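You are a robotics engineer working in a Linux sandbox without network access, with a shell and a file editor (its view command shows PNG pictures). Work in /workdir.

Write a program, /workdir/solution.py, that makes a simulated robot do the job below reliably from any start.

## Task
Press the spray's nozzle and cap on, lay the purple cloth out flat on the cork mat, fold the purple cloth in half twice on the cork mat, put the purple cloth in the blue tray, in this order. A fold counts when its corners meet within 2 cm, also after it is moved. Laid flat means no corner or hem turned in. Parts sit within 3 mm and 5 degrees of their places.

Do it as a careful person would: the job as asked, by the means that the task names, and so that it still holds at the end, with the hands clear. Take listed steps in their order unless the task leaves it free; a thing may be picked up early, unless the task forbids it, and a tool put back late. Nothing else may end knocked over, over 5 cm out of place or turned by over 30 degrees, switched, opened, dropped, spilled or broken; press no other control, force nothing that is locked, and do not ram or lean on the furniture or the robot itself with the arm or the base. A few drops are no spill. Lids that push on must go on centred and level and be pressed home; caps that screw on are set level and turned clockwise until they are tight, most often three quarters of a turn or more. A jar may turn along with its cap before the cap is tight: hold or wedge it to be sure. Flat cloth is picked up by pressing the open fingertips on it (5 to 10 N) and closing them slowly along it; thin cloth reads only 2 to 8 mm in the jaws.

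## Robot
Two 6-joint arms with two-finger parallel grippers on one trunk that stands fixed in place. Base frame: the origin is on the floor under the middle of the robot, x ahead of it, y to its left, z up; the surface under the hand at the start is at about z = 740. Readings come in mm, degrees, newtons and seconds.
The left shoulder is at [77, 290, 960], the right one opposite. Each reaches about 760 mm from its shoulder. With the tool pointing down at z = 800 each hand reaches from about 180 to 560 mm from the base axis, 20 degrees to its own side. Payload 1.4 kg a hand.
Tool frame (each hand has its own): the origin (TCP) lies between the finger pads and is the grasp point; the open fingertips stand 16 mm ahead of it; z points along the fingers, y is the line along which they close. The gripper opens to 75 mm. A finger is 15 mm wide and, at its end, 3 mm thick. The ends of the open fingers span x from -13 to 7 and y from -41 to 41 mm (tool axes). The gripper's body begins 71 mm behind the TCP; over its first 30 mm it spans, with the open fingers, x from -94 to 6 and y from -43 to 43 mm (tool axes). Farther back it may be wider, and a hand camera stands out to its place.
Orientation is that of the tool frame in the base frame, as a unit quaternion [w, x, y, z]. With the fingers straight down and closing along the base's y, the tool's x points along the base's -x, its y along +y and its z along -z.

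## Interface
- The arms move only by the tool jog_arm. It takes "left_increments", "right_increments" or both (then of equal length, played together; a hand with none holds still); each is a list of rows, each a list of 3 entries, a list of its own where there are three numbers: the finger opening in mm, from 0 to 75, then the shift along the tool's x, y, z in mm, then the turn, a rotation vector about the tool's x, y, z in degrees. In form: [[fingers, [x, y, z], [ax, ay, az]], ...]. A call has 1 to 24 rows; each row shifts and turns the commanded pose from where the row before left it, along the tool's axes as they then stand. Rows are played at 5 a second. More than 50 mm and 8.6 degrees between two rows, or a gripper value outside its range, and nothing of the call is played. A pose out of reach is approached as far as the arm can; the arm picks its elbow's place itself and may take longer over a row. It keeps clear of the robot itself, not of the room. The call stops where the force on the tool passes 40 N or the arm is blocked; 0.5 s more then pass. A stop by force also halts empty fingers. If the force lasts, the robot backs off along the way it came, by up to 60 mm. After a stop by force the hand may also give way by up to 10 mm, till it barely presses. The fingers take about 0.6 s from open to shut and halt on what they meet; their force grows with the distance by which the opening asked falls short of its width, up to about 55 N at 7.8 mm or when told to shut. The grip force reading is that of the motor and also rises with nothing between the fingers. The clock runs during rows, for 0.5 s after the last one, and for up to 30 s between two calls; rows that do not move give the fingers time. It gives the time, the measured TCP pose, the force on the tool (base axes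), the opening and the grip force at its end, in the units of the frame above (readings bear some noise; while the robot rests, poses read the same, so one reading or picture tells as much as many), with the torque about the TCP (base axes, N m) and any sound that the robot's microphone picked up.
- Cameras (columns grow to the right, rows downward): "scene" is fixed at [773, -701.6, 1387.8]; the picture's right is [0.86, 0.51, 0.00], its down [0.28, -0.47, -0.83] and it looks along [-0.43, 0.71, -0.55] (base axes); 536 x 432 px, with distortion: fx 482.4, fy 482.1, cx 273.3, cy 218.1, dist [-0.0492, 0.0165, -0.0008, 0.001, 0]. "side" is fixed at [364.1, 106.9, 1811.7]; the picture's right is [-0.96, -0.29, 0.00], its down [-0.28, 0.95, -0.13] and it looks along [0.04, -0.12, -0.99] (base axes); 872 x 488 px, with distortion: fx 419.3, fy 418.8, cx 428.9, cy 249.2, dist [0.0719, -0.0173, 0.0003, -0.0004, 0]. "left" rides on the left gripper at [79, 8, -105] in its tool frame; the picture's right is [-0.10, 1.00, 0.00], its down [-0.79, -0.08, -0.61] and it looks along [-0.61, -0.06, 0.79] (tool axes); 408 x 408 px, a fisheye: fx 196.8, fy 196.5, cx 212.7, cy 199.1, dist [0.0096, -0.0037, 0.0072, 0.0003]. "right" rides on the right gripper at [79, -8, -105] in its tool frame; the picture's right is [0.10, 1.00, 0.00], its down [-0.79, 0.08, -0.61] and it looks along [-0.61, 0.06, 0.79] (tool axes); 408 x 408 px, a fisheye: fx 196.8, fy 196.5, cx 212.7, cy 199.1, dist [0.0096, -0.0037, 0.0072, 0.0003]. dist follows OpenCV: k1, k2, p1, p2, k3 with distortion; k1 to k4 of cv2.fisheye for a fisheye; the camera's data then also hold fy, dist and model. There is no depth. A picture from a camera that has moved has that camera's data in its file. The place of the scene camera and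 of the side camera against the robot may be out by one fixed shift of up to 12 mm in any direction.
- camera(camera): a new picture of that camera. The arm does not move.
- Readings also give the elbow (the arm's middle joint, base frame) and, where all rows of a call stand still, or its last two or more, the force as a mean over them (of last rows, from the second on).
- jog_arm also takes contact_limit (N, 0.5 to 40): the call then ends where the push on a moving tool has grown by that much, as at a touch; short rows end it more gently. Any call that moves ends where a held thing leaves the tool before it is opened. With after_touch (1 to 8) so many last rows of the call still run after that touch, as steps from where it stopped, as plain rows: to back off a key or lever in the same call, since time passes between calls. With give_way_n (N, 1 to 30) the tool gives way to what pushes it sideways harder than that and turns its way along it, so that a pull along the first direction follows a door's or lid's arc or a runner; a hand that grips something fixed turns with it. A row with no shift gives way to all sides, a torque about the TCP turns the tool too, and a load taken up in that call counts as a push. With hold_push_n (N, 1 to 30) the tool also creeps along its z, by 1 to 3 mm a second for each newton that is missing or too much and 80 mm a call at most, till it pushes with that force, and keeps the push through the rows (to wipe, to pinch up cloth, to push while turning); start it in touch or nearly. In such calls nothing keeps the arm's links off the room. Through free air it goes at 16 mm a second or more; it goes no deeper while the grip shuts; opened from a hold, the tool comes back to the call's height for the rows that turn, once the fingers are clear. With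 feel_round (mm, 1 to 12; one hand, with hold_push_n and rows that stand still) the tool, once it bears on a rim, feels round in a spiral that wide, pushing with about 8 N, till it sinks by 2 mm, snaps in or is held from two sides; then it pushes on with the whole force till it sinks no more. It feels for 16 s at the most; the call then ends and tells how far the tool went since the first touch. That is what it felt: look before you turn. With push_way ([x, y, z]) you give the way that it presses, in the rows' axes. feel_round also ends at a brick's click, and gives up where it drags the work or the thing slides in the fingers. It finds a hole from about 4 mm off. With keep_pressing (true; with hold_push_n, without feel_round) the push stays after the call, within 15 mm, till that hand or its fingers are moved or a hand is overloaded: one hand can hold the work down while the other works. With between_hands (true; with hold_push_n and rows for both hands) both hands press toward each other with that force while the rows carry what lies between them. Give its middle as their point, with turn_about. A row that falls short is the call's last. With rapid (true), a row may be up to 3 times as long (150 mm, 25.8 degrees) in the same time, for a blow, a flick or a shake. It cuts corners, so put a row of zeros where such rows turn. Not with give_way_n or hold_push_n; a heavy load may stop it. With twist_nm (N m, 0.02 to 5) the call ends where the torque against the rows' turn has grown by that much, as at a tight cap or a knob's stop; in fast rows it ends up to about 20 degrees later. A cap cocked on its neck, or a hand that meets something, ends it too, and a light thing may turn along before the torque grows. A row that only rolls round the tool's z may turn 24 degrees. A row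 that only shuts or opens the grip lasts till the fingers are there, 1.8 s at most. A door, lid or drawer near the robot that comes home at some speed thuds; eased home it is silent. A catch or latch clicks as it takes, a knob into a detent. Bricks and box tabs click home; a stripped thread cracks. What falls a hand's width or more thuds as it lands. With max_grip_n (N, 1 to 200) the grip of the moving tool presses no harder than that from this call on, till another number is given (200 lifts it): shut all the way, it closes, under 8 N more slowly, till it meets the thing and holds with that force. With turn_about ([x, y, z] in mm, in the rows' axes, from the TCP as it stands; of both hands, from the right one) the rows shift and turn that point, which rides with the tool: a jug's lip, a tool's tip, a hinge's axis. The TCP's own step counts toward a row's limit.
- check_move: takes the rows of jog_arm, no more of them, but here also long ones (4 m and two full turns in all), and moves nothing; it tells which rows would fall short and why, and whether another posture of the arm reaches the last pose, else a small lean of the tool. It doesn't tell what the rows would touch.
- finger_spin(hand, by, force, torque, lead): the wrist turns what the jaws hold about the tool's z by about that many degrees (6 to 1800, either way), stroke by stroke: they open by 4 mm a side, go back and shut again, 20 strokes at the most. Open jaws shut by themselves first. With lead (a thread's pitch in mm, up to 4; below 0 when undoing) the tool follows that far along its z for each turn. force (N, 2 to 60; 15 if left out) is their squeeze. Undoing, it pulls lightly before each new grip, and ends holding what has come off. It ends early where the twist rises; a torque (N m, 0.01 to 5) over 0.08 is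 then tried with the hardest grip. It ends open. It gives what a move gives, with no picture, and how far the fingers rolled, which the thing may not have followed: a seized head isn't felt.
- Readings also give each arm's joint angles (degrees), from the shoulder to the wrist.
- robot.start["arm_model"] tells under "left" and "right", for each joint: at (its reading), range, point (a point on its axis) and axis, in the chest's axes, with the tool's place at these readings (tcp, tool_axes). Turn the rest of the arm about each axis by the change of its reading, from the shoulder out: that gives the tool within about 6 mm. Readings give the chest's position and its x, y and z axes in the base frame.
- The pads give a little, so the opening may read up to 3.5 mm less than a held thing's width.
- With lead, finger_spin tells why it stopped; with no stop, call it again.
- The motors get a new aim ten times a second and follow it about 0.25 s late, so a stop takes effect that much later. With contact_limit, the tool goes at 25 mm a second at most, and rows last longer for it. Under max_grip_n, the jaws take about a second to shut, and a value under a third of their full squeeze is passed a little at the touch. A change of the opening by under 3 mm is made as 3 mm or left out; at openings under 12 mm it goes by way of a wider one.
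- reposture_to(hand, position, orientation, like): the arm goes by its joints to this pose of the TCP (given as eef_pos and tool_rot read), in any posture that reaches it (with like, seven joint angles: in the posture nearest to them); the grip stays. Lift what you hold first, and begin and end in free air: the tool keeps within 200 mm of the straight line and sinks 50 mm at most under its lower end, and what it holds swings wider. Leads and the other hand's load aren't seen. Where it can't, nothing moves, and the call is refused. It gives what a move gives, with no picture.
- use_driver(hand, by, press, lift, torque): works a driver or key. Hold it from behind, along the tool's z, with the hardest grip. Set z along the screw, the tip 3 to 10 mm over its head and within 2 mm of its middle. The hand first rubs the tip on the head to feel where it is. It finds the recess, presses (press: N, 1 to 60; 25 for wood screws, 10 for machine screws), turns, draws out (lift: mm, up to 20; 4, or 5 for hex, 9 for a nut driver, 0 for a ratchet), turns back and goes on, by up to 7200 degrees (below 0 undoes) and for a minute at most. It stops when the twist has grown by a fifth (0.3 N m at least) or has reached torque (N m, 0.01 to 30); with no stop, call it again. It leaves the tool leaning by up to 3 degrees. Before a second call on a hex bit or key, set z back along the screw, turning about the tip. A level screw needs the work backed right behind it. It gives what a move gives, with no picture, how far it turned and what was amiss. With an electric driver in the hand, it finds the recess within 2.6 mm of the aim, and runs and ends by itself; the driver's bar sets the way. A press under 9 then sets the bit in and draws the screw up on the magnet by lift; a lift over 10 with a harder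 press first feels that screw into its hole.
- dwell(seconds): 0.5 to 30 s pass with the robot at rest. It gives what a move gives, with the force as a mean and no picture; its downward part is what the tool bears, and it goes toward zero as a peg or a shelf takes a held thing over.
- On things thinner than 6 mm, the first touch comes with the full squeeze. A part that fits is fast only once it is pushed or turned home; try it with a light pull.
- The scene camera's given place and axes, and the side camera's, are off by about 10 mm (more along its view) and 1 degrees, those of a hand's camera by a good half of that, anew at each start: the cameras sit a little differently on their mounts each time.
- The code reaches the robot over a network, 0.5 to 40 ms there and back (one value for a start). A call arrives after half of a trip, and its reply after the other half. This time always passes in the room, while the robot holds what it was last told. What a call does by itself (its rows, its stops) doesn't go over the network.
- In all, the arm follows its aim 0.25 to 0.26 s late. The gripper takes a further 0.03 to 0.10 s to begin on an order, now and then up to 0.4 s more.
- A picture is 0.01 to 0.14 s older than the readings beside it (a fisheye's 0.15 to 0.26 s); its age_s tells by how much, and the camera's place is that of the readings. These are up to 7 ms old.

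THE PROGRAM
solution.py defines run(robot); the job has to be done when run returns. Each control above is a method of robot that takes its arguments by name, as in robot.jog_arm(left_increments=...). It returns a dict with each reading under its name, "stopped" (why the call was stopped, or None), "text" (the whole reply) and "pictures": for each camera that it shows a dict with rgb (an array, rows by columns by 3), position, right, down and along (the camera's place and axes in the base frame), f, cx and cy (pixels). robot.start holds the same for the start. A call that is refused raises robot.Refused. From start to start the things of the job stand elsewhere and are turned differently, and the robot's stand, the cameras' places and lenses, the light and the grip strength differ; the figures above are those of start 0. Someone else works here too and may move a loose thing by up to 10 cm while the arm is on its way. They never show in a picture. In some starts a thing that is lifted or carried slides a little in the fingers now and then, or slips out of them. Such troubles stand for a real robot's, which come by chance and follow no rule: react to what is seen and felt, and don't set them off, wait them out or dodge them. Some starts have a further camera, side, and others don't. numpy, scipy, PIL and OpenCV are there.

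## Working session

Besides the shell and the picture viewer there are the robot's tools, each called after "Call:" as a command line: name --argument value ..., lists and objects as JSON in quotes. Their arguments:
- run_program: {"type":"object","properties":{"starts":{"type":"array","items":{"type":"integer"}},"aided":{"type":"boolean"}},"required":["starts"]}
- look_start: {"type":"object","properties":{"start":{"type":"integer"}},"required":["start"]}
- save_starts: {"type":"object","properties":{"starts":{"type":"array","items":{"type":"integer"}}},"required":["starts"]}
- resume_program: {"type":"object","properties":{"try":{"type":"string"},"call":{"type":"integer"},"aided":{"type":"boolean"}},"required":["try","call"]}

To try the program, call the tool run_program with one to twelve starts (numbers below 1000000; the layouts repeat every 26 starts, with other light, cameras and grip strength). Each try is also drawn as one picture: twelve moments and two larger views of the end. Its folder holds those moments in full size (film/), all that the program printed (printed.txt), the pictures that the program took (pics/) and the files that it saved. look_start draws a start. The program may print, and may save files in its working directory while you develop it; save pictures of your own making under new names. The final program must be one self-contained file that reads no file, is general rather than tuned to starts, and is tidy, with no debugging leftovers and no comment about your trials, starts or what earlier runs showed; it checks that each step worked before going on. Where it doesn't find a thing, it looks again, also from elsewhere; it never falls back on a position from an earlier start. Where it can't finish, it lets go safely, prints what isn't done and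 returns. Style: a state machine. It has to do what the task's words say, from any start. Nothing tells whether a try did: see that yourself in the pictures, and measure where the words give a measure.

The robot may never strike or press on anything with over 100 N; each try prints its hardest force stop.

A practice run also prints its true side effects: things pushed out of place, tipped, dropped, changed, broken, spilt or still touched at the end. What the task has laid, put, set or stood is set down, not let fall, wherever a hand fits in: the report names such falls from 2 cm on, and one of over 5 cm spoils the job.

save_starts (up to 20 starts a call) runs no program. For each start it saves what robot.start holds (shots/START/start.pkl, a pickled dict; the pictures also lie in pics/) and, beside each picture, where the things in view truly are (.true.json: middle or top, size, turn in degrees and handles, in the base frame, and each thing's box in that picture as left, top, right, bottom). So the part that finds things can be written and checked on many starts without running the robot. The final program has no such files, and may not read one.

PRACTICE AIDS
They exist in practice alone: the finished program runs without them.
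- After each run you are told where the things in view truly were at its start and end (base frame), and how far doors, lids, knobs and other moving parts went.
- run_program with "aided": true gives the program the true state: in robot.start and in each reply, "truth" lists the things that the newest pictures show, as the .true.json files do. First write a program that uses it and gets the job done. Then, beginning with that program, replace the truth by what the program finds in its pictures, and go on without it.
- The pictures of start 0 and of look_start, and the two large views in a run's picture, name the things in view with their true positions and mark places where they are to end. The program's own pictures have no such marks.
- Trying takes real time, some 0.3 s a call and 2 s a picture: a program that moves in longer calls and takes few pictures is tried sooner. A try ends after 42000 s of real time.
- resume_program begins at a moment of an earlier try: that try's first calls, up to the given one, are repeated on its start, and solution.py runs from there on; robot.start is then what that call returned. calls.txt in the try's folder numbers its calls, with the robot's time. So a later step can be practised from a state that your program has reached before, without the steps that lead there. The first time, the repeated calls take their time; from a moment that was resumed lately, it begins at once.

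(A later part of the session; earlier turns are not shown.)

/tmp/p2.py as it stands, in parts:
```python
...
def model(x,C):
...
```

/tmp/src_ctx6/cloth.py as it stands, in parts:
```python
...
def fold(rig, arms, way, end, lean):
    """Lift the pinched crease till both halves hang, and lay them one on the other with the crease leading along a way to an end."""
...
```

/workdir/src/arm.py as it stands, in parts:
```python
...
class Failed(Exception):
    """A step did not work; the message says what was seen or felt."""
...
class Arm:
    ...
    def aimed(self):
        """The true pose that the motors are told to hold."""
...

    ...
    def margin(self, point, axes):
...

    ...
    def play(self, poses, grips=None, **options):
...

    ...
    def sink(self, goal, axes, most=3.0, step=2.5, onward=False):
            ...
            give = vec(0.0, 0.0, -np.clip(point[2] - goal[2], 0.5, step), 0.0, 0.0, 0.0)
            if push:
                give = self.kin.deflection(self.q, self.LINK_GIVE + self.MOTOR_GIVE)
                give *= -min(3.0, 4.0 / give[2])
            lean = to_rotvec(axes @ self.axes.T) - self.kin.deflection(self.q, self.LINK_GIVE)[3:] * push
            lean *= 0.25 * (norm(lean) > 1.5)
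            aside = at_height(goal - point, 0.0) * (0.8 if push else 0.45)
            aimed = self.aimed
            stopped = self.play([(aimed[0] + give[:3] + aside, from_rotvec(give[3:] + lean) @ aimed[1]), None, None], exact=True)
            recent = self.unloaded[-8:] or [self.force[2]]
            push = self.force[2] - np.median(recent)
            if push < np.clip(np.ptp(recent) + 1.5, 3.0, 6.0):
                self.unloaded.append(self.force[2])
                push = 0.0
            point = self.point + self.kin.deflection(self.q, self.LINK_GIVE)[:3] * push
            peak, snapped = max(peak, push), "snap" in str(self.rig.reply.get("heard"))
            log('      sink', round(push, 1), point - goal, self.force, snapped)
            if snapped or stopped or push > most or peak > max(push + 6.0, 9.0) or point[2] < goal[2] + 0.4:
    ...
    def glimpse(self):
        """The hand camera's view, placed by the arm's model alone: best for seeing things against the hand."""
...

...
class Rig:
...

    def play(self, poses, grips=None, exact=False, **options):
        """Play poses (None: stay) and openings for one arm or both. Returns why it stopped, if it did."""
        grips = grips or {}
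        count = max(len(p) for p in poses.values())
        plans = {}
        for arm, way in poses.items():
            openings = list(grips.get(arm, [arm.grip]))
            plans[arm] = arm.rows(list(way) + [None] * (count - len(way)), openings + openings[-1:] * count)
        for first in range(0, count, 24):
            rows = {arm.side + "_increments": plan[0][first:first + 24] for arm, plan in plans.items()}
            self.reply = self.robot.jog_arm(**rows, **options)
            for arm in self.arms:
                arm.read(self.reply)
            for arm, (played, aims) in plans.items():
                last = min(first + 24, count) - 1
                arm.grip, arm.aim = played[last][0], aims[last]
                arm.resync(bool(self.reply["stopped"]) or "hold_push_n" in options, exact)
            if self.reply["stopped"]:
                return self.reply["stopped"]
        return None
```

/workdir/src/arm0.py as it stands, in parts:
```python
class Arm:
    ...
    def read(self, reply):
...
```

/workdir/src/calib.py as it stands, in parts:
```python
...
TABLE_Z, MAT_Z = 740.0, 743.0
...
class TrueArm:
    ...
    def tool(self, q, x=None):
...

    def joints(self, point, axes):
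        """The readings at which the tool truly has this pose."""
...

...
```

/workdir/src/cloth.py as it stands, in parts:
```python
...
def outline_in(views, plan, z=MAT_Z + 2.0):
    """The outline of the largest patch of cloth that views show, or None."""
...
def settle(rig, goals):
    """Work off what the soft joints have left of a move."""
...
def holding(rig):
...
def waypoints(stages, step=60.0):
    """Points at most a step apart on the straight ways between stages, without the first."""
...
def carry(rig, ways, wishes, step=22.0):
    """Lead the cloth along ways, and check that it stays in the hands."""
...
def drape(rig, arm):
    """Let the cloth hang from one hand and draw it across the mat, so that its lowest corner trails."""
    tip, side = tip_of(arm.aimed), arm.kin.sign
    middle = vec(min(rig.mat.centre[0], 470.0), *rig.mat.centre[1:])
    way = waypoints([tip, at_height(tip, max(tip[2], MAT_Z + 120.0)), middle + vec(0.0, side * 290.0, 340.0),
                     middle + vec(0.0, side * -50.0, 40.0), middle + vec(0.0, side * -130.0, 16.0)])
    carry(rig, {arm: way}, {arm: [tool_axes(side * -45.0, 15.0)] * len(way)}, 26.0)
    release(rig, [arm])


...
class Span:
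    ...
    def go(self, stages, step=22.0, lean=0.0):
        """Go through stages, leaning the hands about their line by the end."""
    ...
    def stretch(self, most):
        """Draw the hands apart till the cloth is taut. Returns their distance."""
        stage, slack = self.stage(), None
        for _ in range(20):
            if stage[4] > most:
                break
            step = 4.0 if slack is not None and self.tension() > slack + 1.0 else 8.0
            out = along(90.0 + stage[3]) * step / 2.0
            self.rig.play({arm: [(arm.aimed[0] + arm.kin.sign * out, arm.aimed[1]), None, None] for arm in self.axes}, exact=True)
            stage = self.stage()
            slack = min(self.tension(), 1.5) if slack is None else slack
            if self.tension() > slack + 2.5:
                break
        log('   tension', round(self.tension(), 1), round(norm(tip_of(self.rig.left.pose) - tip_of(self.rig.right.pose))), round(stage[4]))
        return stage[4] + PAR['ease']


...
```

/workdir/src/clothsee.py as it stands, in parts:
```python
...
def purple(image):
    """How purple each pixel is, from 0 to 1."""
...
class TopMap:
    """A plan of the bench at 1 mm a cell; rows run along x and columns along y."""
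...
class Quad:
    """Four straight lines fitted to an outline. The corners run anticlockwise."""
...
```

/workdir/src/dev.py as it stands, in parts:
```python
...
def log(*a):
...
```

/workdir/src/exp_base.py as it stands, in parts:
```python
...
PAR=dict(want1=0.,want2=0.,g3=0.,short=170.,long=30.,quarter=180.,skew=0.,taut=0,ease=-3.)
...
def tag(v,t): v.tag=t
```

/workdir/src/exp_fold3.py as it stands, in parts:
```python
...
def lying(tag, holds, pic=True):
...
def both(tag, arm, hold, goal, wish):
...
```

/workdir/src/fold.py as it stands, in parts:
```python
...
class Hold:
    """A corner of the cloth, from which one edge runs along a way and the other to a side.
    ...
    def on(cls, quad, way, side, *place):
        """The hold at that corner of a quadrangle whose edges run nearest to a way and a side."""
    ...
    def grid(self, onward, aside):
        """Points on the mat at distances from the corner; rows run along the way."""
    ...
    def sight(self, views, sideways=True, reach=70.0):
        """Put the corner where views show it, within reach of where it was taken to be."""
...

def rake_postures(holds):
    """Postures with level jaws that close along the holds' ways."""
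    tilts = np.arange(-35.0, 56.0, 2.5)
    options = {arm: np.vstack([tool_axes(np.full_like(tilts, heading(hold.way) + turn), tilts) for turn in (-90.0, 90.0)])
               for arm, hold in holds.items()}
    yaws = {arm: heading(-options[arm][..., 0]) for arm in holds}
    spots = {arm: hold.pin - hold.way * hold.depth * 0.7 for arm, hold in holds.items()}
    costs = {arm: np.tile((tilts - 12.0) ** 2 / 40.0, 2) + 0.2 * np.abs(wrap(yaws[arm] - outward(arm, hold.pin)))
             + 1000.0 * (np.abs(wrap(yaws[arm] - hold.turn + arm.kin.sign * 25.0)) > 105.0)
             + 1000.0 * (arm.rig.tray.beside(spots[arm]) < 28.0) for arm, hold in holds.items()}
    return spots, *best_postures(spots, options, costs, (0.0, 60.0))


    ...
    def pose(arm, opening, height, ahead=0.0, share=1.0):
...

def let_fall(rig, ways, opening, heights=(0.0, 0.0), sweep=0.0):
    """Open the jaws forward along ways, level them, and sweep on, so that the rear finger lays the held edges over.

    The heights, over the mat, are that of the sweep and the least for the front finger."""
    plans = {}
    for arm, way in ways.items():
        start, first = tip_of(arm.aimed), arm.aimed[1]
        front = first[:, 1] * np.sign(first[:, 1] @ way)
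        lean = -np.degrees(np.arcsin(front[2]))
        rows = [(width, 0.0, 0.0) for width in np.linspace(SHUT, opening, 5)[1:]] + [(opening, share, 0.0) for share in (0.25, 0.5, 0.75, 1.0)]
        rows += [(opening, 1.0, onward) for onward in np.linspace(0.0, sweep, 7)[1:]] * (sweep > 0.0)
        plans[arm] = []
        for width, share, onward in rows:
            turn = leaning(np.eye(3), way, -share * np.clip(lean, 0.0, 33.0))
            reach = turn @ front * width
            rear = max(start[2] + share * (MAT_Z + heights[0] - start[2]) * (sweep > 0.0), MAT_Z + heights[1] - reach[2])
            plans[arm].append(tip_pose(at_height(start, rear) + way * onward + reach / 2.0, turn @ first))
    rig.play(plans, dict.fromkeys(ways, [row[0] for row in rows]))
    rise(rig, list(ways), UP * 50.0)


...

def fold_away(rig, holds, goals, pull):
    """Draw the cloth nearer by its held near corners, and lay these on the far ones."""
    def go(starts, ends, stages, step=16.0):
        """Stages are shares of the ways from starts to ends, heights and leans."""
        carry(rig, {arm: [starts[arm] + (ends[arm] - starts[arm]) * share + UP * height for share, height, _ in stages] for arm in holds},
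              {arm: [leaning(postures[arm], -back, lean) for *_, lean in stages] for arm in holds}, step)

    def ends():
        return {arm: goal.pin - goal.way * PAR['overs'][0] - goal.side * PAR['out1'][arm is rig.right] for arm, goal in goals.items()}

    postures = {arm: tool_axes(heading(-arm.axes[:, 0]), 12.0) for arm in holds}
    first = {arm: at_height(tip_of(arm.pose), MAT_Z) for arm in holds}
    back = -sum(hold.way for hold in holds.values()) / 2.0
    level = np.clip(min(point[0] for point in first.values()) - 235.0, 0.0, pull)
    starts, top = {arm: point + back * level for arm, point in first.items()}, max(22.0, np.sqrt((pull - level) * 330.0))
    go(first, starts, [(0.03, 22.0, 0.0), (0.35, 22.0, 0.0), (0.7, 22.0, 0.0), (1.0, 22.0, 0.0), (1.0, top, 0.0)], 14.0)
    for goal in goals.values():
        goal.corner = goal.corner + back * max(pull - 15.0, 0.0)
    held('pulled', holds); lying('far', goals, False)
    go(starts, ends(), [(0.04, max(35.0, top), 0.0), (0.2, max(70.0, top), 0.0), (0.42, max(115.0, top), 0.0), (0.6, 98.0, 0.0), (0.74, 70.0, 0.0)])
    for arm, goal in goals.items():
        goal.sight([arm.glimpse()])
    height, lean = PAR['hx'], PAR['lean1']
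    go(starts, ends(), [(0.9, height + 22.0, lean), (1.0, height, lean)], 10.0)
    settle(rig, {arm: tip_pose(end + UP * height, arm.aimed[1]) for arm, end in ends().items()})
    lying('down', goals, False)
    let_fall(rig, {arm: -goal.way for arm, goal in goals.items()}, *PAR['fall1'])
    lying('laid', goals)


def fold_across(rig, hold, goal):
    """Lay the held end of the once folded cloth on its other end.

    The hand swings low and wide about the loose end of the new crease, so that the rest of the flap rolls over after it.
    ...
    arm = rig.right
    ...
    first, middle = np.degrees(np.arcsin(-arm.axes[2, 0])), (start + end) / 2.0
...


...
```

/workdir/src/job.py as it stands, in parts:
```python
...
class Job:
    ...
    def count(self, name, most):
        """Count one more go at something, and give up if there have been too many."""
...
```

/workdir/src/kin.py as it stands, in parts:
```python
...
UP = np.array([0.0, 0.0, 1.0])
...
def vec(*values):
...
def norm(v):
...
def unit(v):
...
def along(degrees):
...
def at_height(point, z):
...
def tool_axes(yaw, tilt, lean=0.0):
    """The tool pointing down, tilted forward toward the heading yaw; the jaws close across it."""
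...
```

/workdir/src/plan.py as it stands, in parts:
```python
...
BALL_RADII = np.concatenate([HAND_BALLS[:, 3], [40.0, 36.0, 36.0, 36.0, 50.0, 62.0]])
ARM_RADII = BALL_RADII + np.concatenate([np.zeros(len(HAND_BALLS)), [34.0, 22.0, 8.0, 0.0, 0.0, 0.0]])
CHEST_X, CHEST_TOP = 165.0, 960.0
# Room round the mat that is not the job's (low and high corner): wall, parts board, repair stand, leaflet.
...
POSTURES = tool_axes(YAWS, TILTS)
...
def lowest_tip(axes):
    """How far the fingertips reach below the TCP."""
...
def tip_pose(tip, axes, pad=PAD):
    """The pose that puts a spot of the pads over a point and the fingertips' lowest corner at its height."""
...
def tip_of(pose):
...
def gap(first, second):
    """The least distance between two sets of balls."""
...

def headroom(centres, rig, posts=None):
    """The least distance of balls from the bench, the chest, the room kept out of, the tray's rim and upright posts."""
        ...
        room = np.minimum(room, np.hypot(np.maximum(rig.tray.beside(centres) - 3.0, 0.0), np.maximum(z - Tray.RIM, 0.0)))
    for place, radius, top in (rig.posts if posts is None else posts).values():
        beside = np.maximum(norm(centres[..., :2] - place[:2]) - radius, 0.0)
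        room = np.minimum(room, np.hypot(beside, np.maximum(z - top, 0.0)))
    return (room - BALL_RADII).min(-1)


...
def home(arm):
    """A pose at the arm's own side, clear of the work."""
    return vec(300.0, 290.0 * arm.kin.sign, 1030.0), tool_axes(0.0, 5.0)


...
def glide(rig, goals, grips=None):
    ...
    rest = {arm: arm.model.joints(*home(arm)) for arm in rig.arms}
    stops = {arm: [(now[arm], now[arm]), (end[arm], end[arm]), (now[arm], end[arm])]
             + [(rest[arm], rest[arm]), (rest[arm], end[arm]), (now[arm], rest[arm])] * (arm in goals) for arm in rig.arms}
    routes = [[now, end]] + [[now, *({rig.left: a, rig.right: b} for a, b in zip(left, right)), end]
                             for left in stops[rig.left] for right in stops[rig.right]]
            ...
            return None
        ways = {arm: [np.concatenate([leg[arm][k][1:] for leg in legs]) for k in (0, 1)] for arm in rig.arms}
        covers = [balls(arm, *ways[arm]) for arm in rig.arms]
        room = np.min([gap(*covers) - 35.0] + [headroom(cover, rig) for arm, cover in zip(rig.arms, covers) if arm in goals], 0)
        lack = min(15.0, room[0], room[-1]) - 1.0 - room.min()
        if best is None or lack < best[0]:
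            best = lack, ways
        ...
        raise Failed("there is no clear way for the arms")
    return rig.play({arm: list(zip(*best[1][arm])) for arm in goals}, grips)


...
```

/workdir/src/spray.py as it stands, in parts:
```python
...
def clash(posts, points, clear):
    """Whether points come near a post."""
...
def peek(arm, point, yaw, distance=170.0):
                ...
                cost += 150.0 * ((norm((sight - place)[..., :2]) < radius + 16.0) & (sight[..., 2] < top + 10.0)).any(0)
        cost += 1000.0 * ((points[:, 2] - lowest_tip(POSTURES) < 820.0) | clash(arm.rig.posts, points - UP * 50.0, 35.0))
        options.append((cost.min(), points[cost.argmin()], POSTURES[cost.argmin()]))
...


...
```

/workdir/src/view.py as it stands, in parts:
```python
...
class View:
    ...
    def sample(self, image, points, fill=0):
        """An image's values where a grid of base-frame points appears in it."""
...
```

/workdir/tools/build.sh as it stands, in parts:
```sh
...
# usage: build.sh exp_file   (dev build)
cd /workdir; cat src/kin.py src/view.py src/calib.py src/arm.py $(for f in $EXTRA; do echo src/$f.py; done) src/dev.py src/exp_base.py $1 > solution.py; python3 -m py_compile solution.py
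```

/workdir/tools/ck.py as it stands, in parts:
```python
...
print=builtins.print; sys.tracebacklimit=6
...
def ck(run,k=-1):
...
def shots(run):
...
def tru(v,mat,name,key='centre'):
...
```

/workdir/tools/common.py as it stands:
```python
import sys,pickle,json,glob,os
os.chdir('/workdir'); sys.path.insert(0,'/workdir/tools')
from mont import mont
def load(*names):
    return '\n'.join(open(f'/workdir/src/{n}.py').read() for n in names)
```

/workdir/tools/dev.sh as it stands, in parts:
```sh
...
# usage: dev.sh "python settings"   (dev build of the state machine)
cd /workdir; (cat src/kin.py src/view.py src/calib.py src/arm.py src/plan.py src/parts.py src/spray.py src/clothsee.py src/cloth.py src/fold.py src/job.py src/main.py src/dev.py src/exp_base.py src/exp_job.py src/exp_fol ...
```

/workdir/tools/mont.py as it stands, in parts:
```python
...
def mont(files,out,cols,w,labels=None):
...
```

```bash
cd /workdir && cat > /tmp/t3.py <<'EOF'
exec(open('/workdir/tools/ck.py').read())
import re
def crease(self, view, height=4.,a=20.,b=65.):
    steps = np.arange(210.0, 80.0, -1.0)
    cloth = view.sample(purple(view.image), self.grid(steps, np.arange(a, b)) + UP * height) > 0.5
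    return np.median(steps[cloth.argmax(0)])
R=[]
for d in sorted(glob.glob('runs/117_start*')):
    txt=open(d+'/dev.txt').read()
    G=[(int(m[1]),eval(m[2])) for m in re.finditer(r'\[(\d+)\]\s+GOALS (.*)',txt)]
    if not G: continue
    S,mat=shots(d[5:])
    M=[(int(m[1]),[eval(x) for x in eval(m[2])]) for m in re.finditer(r'\[(\d+)\]\s+MISS1 \S+ (.*)',txt)]
    Q=[(int(m[1]),float(m[2])) for m in re.finditer(r'\[(\d+)\]\s+QUAD look area (\S+)',txt)]
    for n,g in G:
        vs=[v for v in S if v.tag=='laid' and v.fisheye and n-5<v.n<=n]; m=[x for k,x in M if k>n]
        if not m: continue
        sv=[v for v in S if v.tag=='survey_look' and v.n<n][-2:]
        o=outline_in(sv,TopMap(mat.centre-[260.,400,0],mat.centre+[340.,520,0])); q=Quad(o)
        row=''
        for k in (0,1):
            h=Hold(vec(*g[k][:2],743.),unit(vec(*g[k][2:4],0)),unit(vec(*g[k][4:],0)),21.)
            h0=Hold.on(q,along(180.),h.side,0.); P=h0.grid(np.arange(-30.,330.),np.arange(20.,65.))[...,:2]-o.plan.low
            full=np.median(o.mask[np.int32(P[...,0]+.5),np.int32(P[...,1]+.5)].sum(0))
            L=crease(h,vs[k]); row+=f' | len {L} full {full} over {-m[0][k][0]} z {-m[0][k][2]} sum {2*L-m[0][k][0]}'
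            R.append((k,L,full,-m[0][k][0]))
        print(d[5:],n,row)
R=np.array(R); s=2*R[:,1]+R[:,3]; ok=s>262
for k in (0,1): r=ok&(R[:,0]==k); print(r.sum(),s[r].mean(),s[r].std(),(s-R[:,2])[r].mean(),(s-R[:,2])[r].std(),R[r,3].std(),R[r,1].mean())
print(np.linalg.lstsq(np.c_[R[ok,1]-140,R[ok,2]-295,np.ones(ok.sum())],R[ok,3],rcond=None)[:2],ok.sum())
EOF
tools/py /tmp/t3.py | cut -c1-200
```

```text
117_start14 441  | len 138.0 full 301.0 over 15 z 0 sum 291.0 | len 132.0 full 298.0 over 20 z 4 sum 284.0
117_start14 685  | len 153.0 full 299.0 over 2 z -1 sum 308.0 | len 140.0 full 298.0 over -12 z 11 sum 268.0
117_start15 504  | len 133.0 full 296.0 over 31 z 0 sum 297.0 | len 152.0 full 295.0 over -8 z 6 sum 296.0
117_start15 603  | len 133.0 full 296.0 over 12 z -5 sum 278.0 | len 148.0 full 296.0 over 3 z 6 sum 299.0
117_start15 839  | len 134.0 full 301.0 over 17 z 9 sum 285.0 | len 128.0 full 297.0 over 29 z 3 sum 285.0
117_start16 387  | len 147.0 full 285.0 over -6 z 13 sum 288.0 | len 146.0 full 291.0 over -4 z 0 sum 288.0
117_start18 432  | len 118.0 full 290.0 over -16 z 5 sum 220.0 | len 131.0 full 296.0 over -18 z 40 sum 244.0
117_start18 615  | len 147.0 full 294.0 over 9 z -5 sum 303.0 | len 146.0 full 294.0 over 2 z 5 sum 294.0
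117_start18 889  | len 118.0 full 291.0 over 2 z 12 sum 238.0 | len 111.0 full 299.0 over 4 z 22 sum 226.0
117_start20 687  | len 115.0 full 296.0 over -11 z 11 sum 219.0 | len 119.0 full 287.0 over -34 z 6 sum 204.0
117_start20 797  | len 131.0 full 300.0 over -49 z 7 sum 213.0 | len 130.0 full 298.0 over 30 z -9 sum 290.0
117_start20 895  | len 129.0 full 296.0 over 42 z -5 sum 300.0 | len 138.0 full 301.0 over -4 z 10 sum 272.0
117_start21 561  | len 149.0 full 295.0 over 0 z 10 sum 298.0 | len 141.0 full 283.0 over -16 z 14 sum 266.0
117_start21 718  | len 138.0 full 293.0 over 23 z 0 sum 299.0 | len 126.0 full 282.0 over 20 z 1 sum 272.0
117_start21 817  | len 135.0 full 303.0 over 28 z 4 sum 298.0 | len 136.0 full 297.0 over 5 z 11 sum 277.0
117_start22 525  | len 135.0 full 283.0 over 12 z 7 sum 282.0 | len 145.0 full 295.0 over 13 z 12 sum 303.0
117_start22 591  | len 142.0 full 301.0 over 0 z 4 sum 284.0 | len 144.0 full 304.0 over -9 z -1 sum 279.0
117_start22 692  | len 146.0 full 289.0 over 0 z 11 sum 292.0 | len 144.0 full 299.0 over 2 z 11 sum 290.0
117_start22 758  | len 137.0 full 290.0 over -4 z -3 sum 270.0 | len 142.0 full 291.0 over -4 z 0 sum 280.0
117_start22 894  | len 148.0 full 296.0 over 3 z 5 sum 299.0 | len 135.0 full 289.0 over -12 z 20 sum 258.0
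117_start23 457  | len 129.0 full 292.0 over 32 z 0 sum 290.0 | len 137.0 full 290.0 over 16 z 2 sum 290.0
117_start23 590  | len 148.0 full 293.0 over 17 z 2 sum 313.0 | len 144.0 full 300.0 over -7 z 6 sum 281.0
117_start23 667  | len 130.0 full 287.0 over -22 z 12 sum 238.0 | len 125.0 full 293.0 over -52 z -1 sum 198.0
117_start23 775  | len 145.0 full 296.0 over -4 z 2 sum 286.0 | len 149.0 full 298.0 over 4 z 1 sum 302.0
117_start25 586  | len 136.0 full 295.0 over 6 z 5 sum 278.0 | len 107.0 full 285.0 over -16 z 21 sum 198.0
117_start25 684  | len 131.0 full 294.0 over 20 z 11 sum 282.0 | len 146.0 full 296.0 over 17 z 3 sum 309.0
117_start25 842  | len 144.0 full 296.0 over 14 z -7 sum 302.0 | len 147.0 full 293.0 over -15 z 10 sum 279.0
117_start8 615  | len 135.0 full 296.0 over 14 z 1 sum 284.0 | len 148.0 full 298.0 over 9 z 8 sum 305.0
117_start8 897  | len 149.0 full 297.0 over 11 z -1 sum 309.0 | len 149.0 full 290.0 over -3 z 6 sum 295.0
24 292.3333333333333 10.749676997731399 -2.5416666666666665 10.708171204998338 12.353305900311328 140.04166666666666
23 287.1304347826087 11.855302786466071 -7.826086956521739 11.889535676431363 13.077202778659421 141.65217391304347
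(array([-1.2,  0.4,  9.2]), array([4680.3])) 47
```

```bash
cd /workdir && cat > /tmp/t3.py <<'EOF'
exec(open('/workdir/tools/ck.py').read())
import re
def crease(self, view, height=4.,a=20.,b=65.):
    steps = np.arange(210.0, 80.0, -1.0)
    cloth = view.sample(purple(view.image), self.grid(steps, np.arange(a, b)) + UP * height) > 0.5
    return np.median(steps[cloth.argmax(0)])
R=[];ims=[];lab=[]
for d in sorted(glob.glob('runs/117_start*')):
    txt=open(d+'/dev.txt').read()
    G=[(int(m[1]),eval(m[2])) for m in re.finditer(r'\[(\d+)\]\s+GOALS (.*)',txt)]
    if not G: continue
    S,mat=shots(d[5:])
    M=[(int(m[1]),eval(m[2]),[eval(x) for x in eval(m[3])]) for m in re.finditer(r'\[(\d+)\]\s+MISS1 (\S+) (.*)',txt)]
    for n,g in G:
        vs=[v for v in S if v.tag=='laid' and v.fisheye and n-5<v.n<=n]; m=[x[1:] for x in M if x[0]>n]
        if not m: continue
        sv=[v for v in S if v.tag=='survey_fold1' and v.n>n][:2]; C=tru(sv[1],mat,'cloth','own_corners')
        row=''
        for k in (0,1):
            h=Hold(vec(*g[k][:2],743.),unit(vec(*g[k][2:4],0)),unit(vec(*g[k][4:],0)),21.)
            b,t=[(C[i]-h.corner)@np.c_[h.way,h.side,UP] for i in m[0][0][k]]
            R.append((k,-t[0],t[2],t[1],b[0],b[2],crease(h,vs[k]),crease(h,vs[k],4,60,120),crease(h,sv[k]),crease(h,sv[k],4,60,120),crease(h,sv[k],4,5,25)))
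            P=h.grid(np.arange(-50.,190),np.arange(-30.,130)); im=(np.clip(vs[k].sample(vs[k].image,P),0,1)[...,::-1]*220).astype(np.uint8).copy()
            for p,c in((b,(0,0,255)),(t,(0,255,0))): cv2.circle(im,(int(p[1]+30),int(p[0]+50)),2,c,-1)
            ims.append(im); lab.append(f'{2*R[-1][6]-t[0]:.0f} {2*R[-1][8]-t[0]:.0f} z{t[2]:.0f}')
R=np.array(R); np.save('/tmp/R.npy',R); ok=2*R[:,6]+R[:,1]>262
print('raw',R[ok,1].std(),'bottom',R[ok,4].std())
for c in range(6,11):
    for X in (R[ok][:,[c]],R[ok][:,[c,2]]):
        X=np.c_[X,np.ones(ok.sum())]; w=np.linalg.lstsq(X,R[ok,1],rcond=None)[0]; print(c,w.round(2).tolist(),(R[ok,1]-X@w).std().round(1))
mont(ims[:40],'view/a.png',10,190,lab[:40])
EOF
tools/py /tmp/t3.py | cut -c1-200
```

```text
Traceback (most recent call last):
  File "/tmp/t3.py", line 17, in <module>
    sv=[v for v in S if v.tag=='survey_fold1' and v.n>n][:2]; C=tru(sv[1],mat,'cloth','own_corners')
                                                                    ~~^^^
IndexError: list index out of range
```

View /workdir/view/a.png

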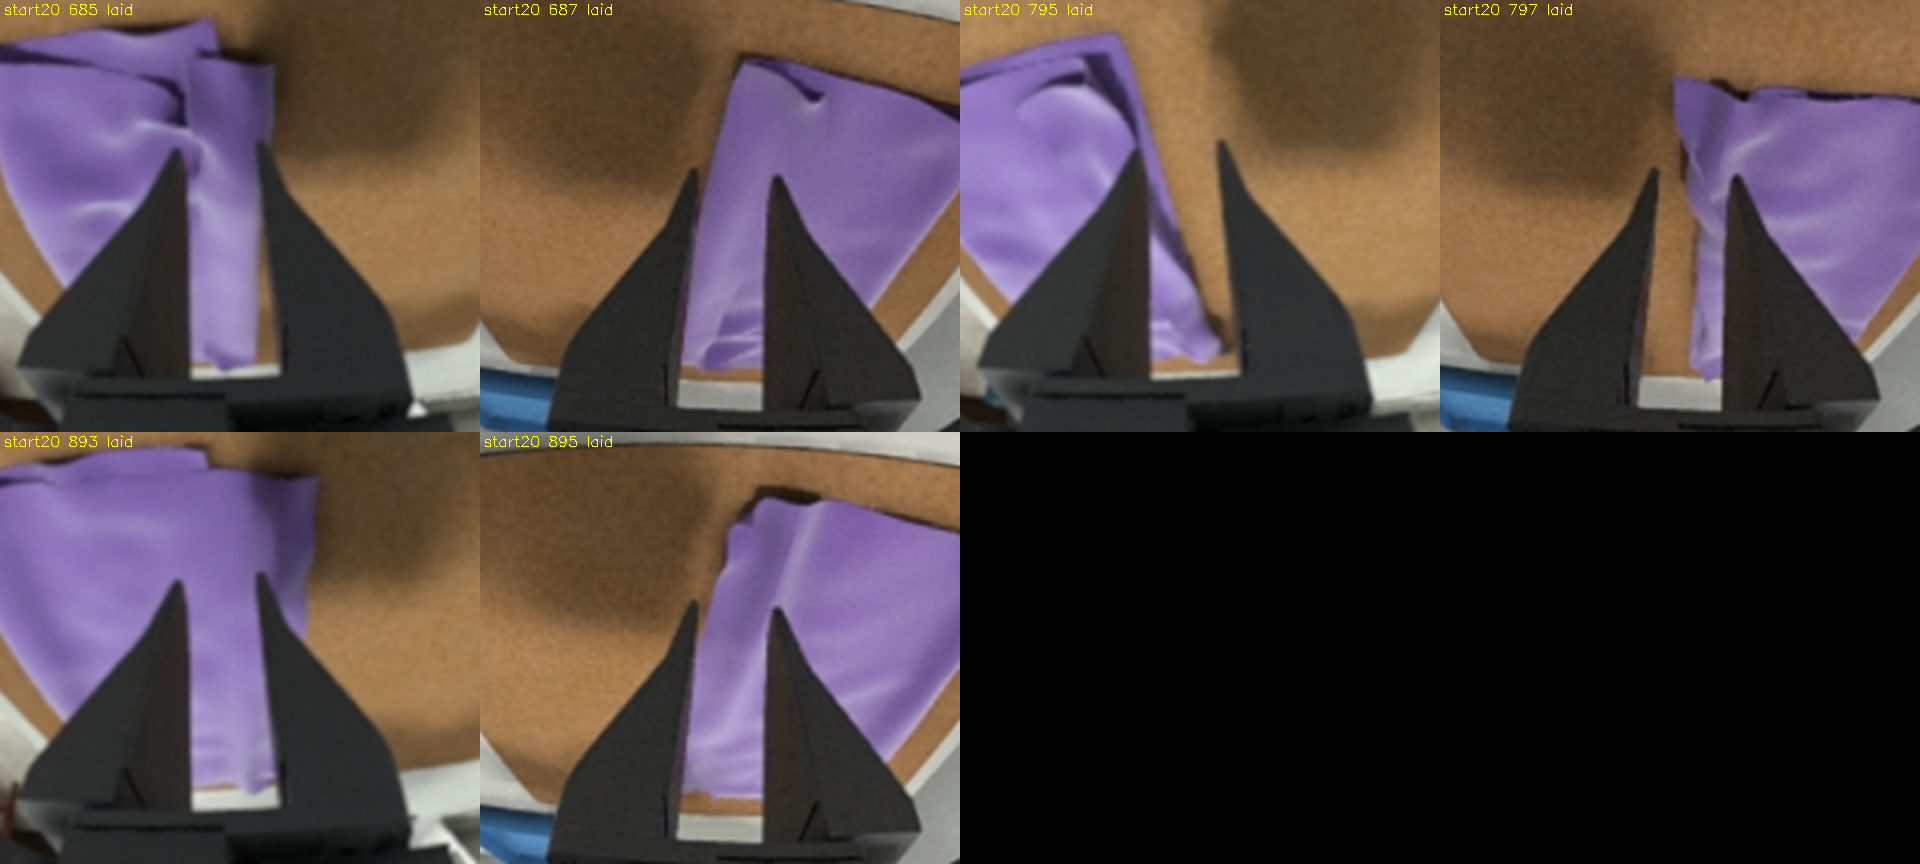

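```bash
cd /workdir && sed -i "s/sv=\[v for v in S if v.tag=='survey_fold1' and v.n>n\]\[:2\]; C=/sv=[v for v in S if v.tag=='survey_fold1' and n<v.n<n+8 or v.tag=='corner' and n<v.n<n+7][:2]; C=/" /tmp/t3.py; tools/py /tmp/t3.py | cut -c1-200
```

```text
raw 12.195940559190012 bottom 4.173659324850602
6 [-1.23, 179.73] 8.6
6 [-1.13, -1.05, 174.34] 7.1
7 [-1.1, 163.78] 9.1
7 [-1.03, -1.1, 161.01] 7.5
8 [-1.31, 187.3] 8.2
8 [-1.17, -0.84, 173.42] 7.3
9 [-1.15, 166.55] 9.1
9 [-1.0, -0.87, 151.54] 8.2
10 [-1.32, 186.85] 8.0
10 [-1.18, -0.86, 174.84] 7.0
```

View /workdir/view/a.png

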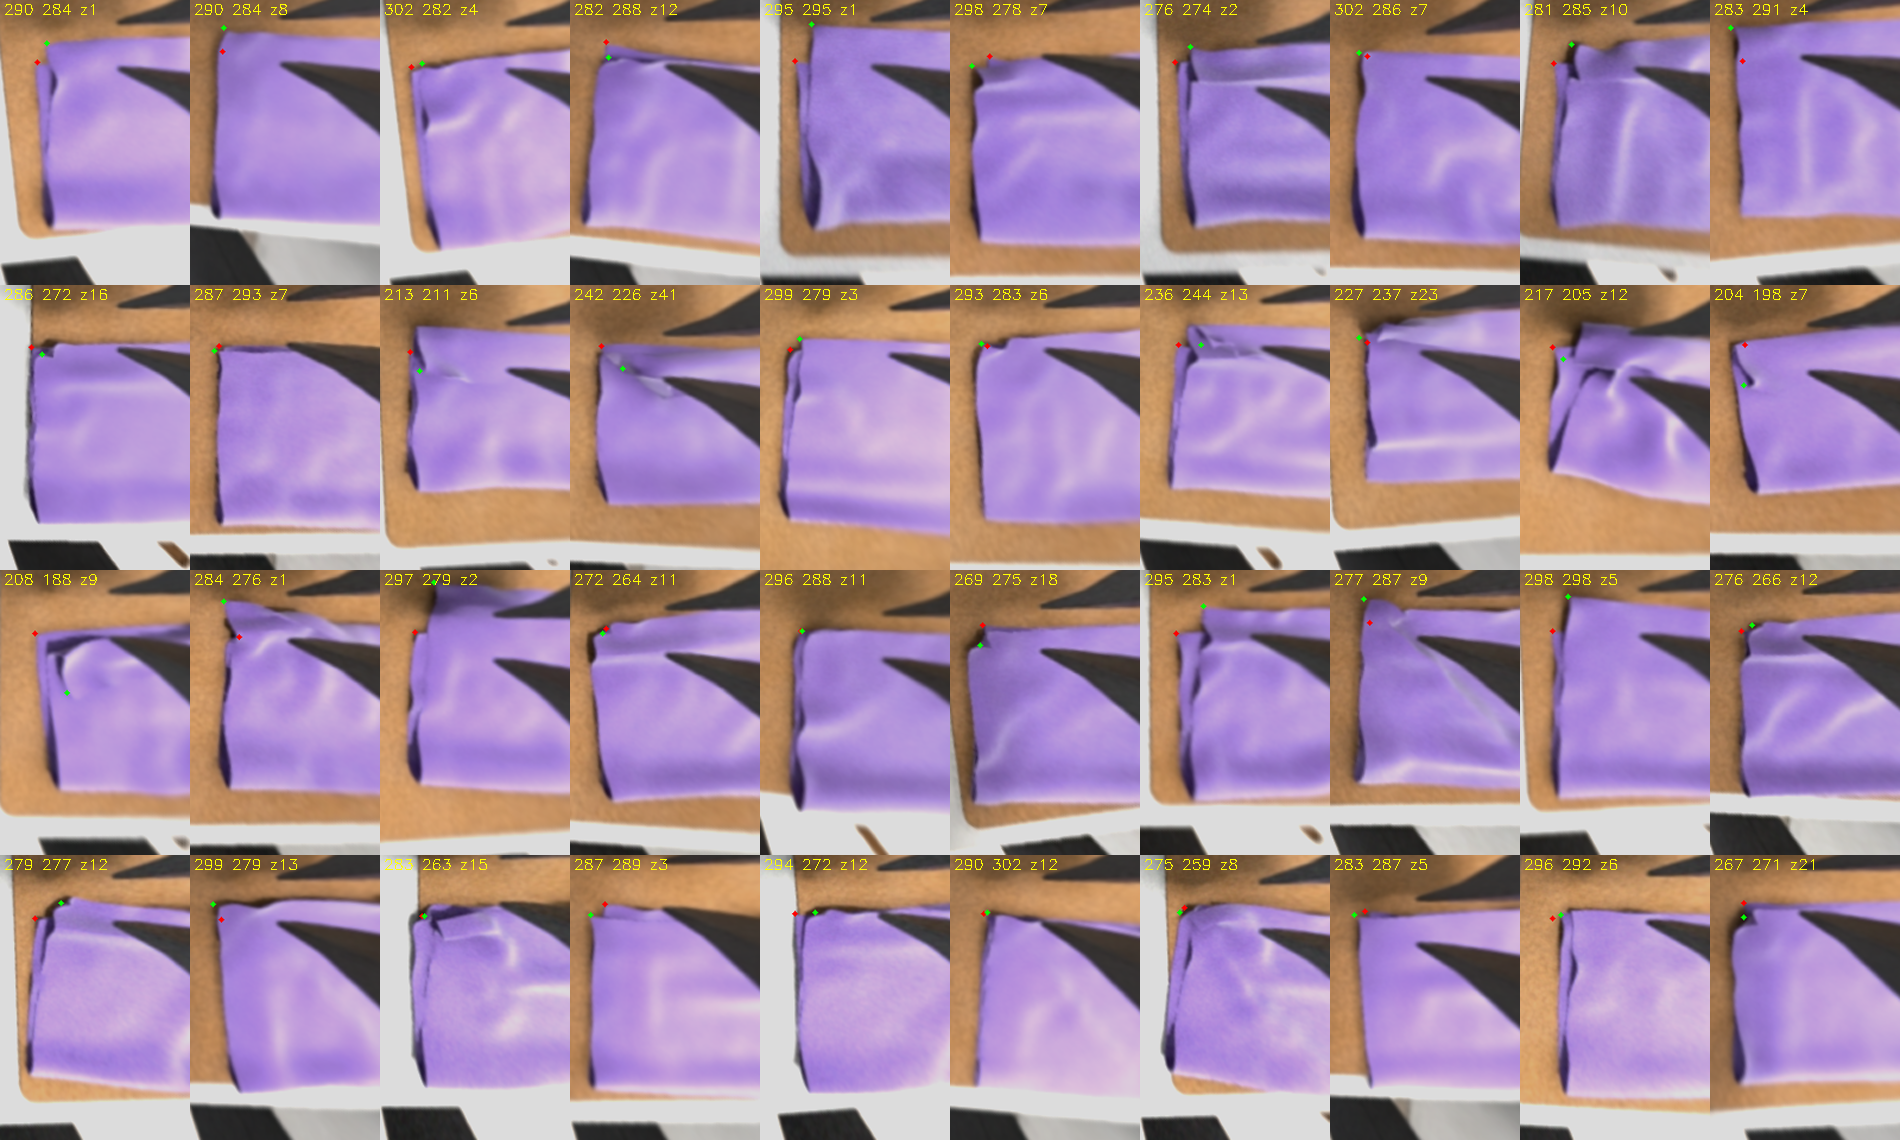

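```bash
cd /workdir && for f in fold job cloth plan arm spray; do cp src/$f.py src/${f}_ctx20.py; done; python3 - <<'EOF'
import re
def sub(f,a,b,n=1):
    s=open(f).read(); assert s.count(a)>=1,(f,a); open(f,'w').write(s.replace(a,b) if n==0 else s.replace(a,b,n))
# ---- plan
f='src/plan.py'
sub(f,"CHEST_X, CHEST_TOP = 165.0, 960.0","FINGER_BALLS = np.array([[-2, 0, 14], [-2, 30, 6], [-2, -30, 6], [-10, 30, -25], [-10, -30, -25]], float)\nCHEST_X, CHEST_TOP = 182.0, 960.0")
sub(f,'''def headroom(centres, rig, posts=None):''','''def from_posts(points, posts):
    """The distance of points from the nearest of some upright posts."""
    room = np.full(points.shape[:-1], np.inf)
    for place, radius, top in posts.values():
        beside = np.maximum(norm(points[..., :2] - place[:2]) - radius, 0.0)
        room = np.minimum(room, np.hypot(beside, np.maximum(points[..., 2] - top, 0.0)))
    return room


def finger_room(posts, point, axes):
    """The least distance of the open fingers, and of what they may hold, from posts."""
    return from_posts(point[..., None, :] + FINGER_BALLS @ np.swapaxes(axes, -1, -2), posts).min(-1) - 18.0


def headroom(centres, rig, posts=None):''')
sub(f,'''    for place, radius, top in (rig.posts if posts is None else posts).values():
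        beside = np.maximum(norm(centres[..., :2] - place[:2]) - radius, 0.0)
        room = np.minimum(room, np.hypot(beside, np.maximum(z - top, 0.0)))
    return (room - BALL_RADII).min(-1)''','''    return (np.minimum(room, from_posts(centres, rig.posts if posts is None else posts)) - BALL_RADII).min(-1)''')
sub(f,'''    return vec(300.0, 290.0 * arm.kin.sign, 1030.0), tool_axes(0.0, 5.0)
''','''    return vec(300.0, arm.rig.mat.centre[1] + 395.0 if arm is arm.rig.left else -290.0, 1030.0), tool_axes(0.0, 5.0)


def lifted(arm, angles):
    """The joint angles with the hand raised straight up, over the bottle's height if it reaches that far."""
    point, axes = arm.model.tool(angles)
    heights = [z for z in np.arange(935.0, point[2], -15.0) if arm.margin(at_height(point, z), axes) > 0.0]
    return arm.model.joints(at_height(point, heights[0]), axes) if heights else angles
''')
sub(f,'''    stops = {arm: [(now[arm], now[arm]), (end[arm], end[arm]), (now[arm], end[arm])]
             + [(rest[arm], rest[arm]), (rest[arm], end[arm]), (now[arm], rest[arm])] * (arm in goals) for arm in rig.arms}
''','''    stops = {arm: [(now[arm], now[arm]), (end[arm], end[arm]), (now[arm], end[arm]), (rest[arm], rest[arm]), (rest[arm], end[arm]),
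                   (now[arm], rest[arm]), (lifted(arm, now[arm]), lifted(arm, end[arm]))][:7 if arm in goals else 1] for arm in rig.arms}
''')
sub(f,'''        room = np.min([gap(*covers) - 35.0] + [headroom(cover, rig) for arm, cover in zip(rig.arms, covers) if arm in goals], 0)
        lack = min(15.0, room[0], room[-1]) - 1.0 - room.min()
''','''        rooms = [gap(*covers) - 35.0] + [finger_room(rig.posts, *ways[arm]) for arm in goals]
        rooms += [headroom(cover, rig) for arm, cover in zip(rig.arms, covers) if arm in goals]
        lack = max(min(15.0, room[0], room[-1]) - 1.0 - room.min() for room in rooms)
''')
sub(f,'''        ways = {arm: [np.concatenate([leg[arm][k][1:] for leg in legs]) for k in (0, 1)] for arm in rig.arms}''','''        ways = {arm: [np.concatenate([leg[arm][k][leg is not legs[0]:] for leg in legs]) for k in (0, 1)] for arm in rig.arms}''')
sub(f,'''list(zip(*best[1][arm])) for arm in goals}''','''list(zip(*best[1][arm]))[1:] for arm in goals}''')
# ---- spray
f='src/spray.py'
sub(f,'''(points[:, 2] - lowest_tip(POSTURES) < 820.0) | clash(arm.rig.posts, points - UP * 50.0, 35.0))''','''(points[:, 2] - lowest_tip(POSTURES) < 820.0) | (finger_room(arm.rig.posts, points - UP * 10.0, POSTURES) < 15.0))''')
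# ---- arm
f='src/arm.py'
sub(f,'''    def play(self, poses, grips=None, exact=False, **options):
        """Play poses (None: stay) and openings for one arm or both. Returns why it stopped, if it did."""''','''    def play(self, poses, grips=None, exact=False, pushing=False, **options):
        """Play poses (None: stay) and openings for one arm or both. Returns why it stopped, if that was a slip or came of pushing."""''')
sub(f,'''            if self.reply["stopped"]:
                return self.reply["stopped"]
''','''            stopped = self.reply["stopped"]
            if stopped and not pushing and "left the tool" not in stopped:
                raise Failed(stopped)
            if stopped:
                return stopped
''')
sub(f,'''None, None], exact=True)
            recent''','''None, None], exact=True, pushing=True)
            recent''')
# ---- cloth
f='src/cloth.py'
sub(f,'''    way = waypoints([tip, at_height(tip, max(tip[2], MAT_Z + 120.0)), middle + vec(0.0, side * 290.0, 340.0),
''','''    aside = 290.0 if arm is rig.left else min(rig.posts["bottle"][0][1] + 170.0 - middle[1], -60.0)
    way = waypoints([tip, at_height(tip, max(tip[2], MAT_Z + 120.0)), middle + vec(0.0, aside, 340.0),
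''')
sub(f,'''            stage = self.stage()
            slack =''','''            if len(holding(self.rig)) < 2:
                raise Failed("the cloth left the fingers")
            stage = self.stage()
            slack =''')
# ---- fold
f='src/fold.py'
sub(f,'''

def rake_postures(holds):''','''
    def crease(self, view):
        """How far from the corner a view shows the crease of a fold."""
        steps = np.arange(220.0, 80.0, -1.0)
        cloth = view.sample(purple(view.image), self.grid(steps, np.arange(15.0, 55.0)) + UP * 4.0) > 0.5
        return np.median(steps[cloth.argmax(0)])


def rake_postures(holds):''')
sub(f,'''def let_fall(rig, ways, opening, heights=(0.0, 0.0), sweep=0.0):''','''def let_fall(rig, ways, opening, heights, sweeps=(0.0, 0.0)):''')
sub(f,'''    for arm, way in ways.items():
        start, first = tip_of(arm.aimed), arm.aimed[1]''','''    for (arm, way), sweep in zip(ways.items(), sweeps):
        start, first = tip_of(arm.aimed), arm.aimed[1]''')
sub(f,'''def fold_away(rig, holds, goals, pull):''','''def draw_on(rig, goals, tips, views):
    """From short of their goals, draw held corners on by as much as the crease still has to roll. Returns the crease's distances."""
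    halves = [goal.crease(views[arm]) for arm, goal in goals.items()]
    onward = np.clip(1.25 * (np.array(halves) - PAR['half'][len(goals) == 1]) + 9.0, 0.0, 36.0)
    log('   crease', halves, onward)
    poses = {arm: tip_pose(tips[arm] - goal.way * more, arm.aimed[1]) for (arm, goal), more in zip(goals.items(), onward)}
    carry(rig, {arm: [tip_of(pose)] for arm, pose in poses.items()}, {arm: [pose[1]] for arm, pose in poses.items()}, 8.0)
    settle(rig, {arm: arm.aimed for arm in goals})
    return halves


def fold_away(rig, holds, goals, pull):''')
sub(f,'''goal.pin - goal.way * PAR['overs'][0] - goal.side''','''goal.pin + goal.way * (24.0 - PAR['overs'][0]) - goal.side''')
s=open(f).read(); a=s.index("    go(starts, ends(), [(0.04,"); b=s.index("def fold_across")
s=s[:a]+'''    go(starts, ends(), [(share, max(height, top * (share < 0.45)), 0.0) for share, height in PAR['arc1'][0]])
    for arm, goal in goals.items():
        goal.sight([arm.glimpse()])
    go(starts, ends(), [(share, height, PAR['lean1']) for share, height in PAR['arc1'][1]], 10.0)
    settle(rig, {arm: arm.aimed for arm in goals})
    views = {arm: arm.glimpse() for arm in goals}
    lying('short', goals, False); [tag(view, 'short') for view in views.values()]
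    halves = draw_on(rig, goals, {arm: end + UP * PAR['hx'] for arm, end in ends().items()}, views)
    lying('down', goals, False)
    sweeps = [(tip_of(arm.pose) - goal.corner) @ goal.way + PAR['past1'] for arm, goal in goals.items()]
    let_fall(rig, {arm: -goal.way for arm, goal in goals.items()}, *PAR['fall1'][:2], sweeps)
    lying('laid', goals)
    return halves


'''+s[b:]; open(f,'w').write(s)
EOF
grep -n "overs" src/fold.py; python3 - <<'EOF'
print(open('/workdir/src/fold_ctx20.py').read().count("goal.pin - goal.way * PAR['overs']"))
EOF
```

```text
83:        (point, axes), (aim, aim_axes) = hovers[arm], arm.aimed
87:    hovers = {arm: pose(arm, first, clear) for arm in holds}
88:    rig.play({arm: path(arm.aimed, hovers[arm], 15.0) + [None] for arm in holds}, dict.fromkeys(holds, [first]))
90:        settle(rig, hovers)
193:        return {arm: goal.pin + goal.way * (24.0 - PAR['overs'][0]) - goal.side * PAR['out1'][arm is rig.right] for arm, goal in goals.items()}
225:    start, end = at_height(tip_of(arm.pose), MAT_Z), goal.pin - goal.way * PAR['overs'][1] - goal.side * PAR['out2']
2
```

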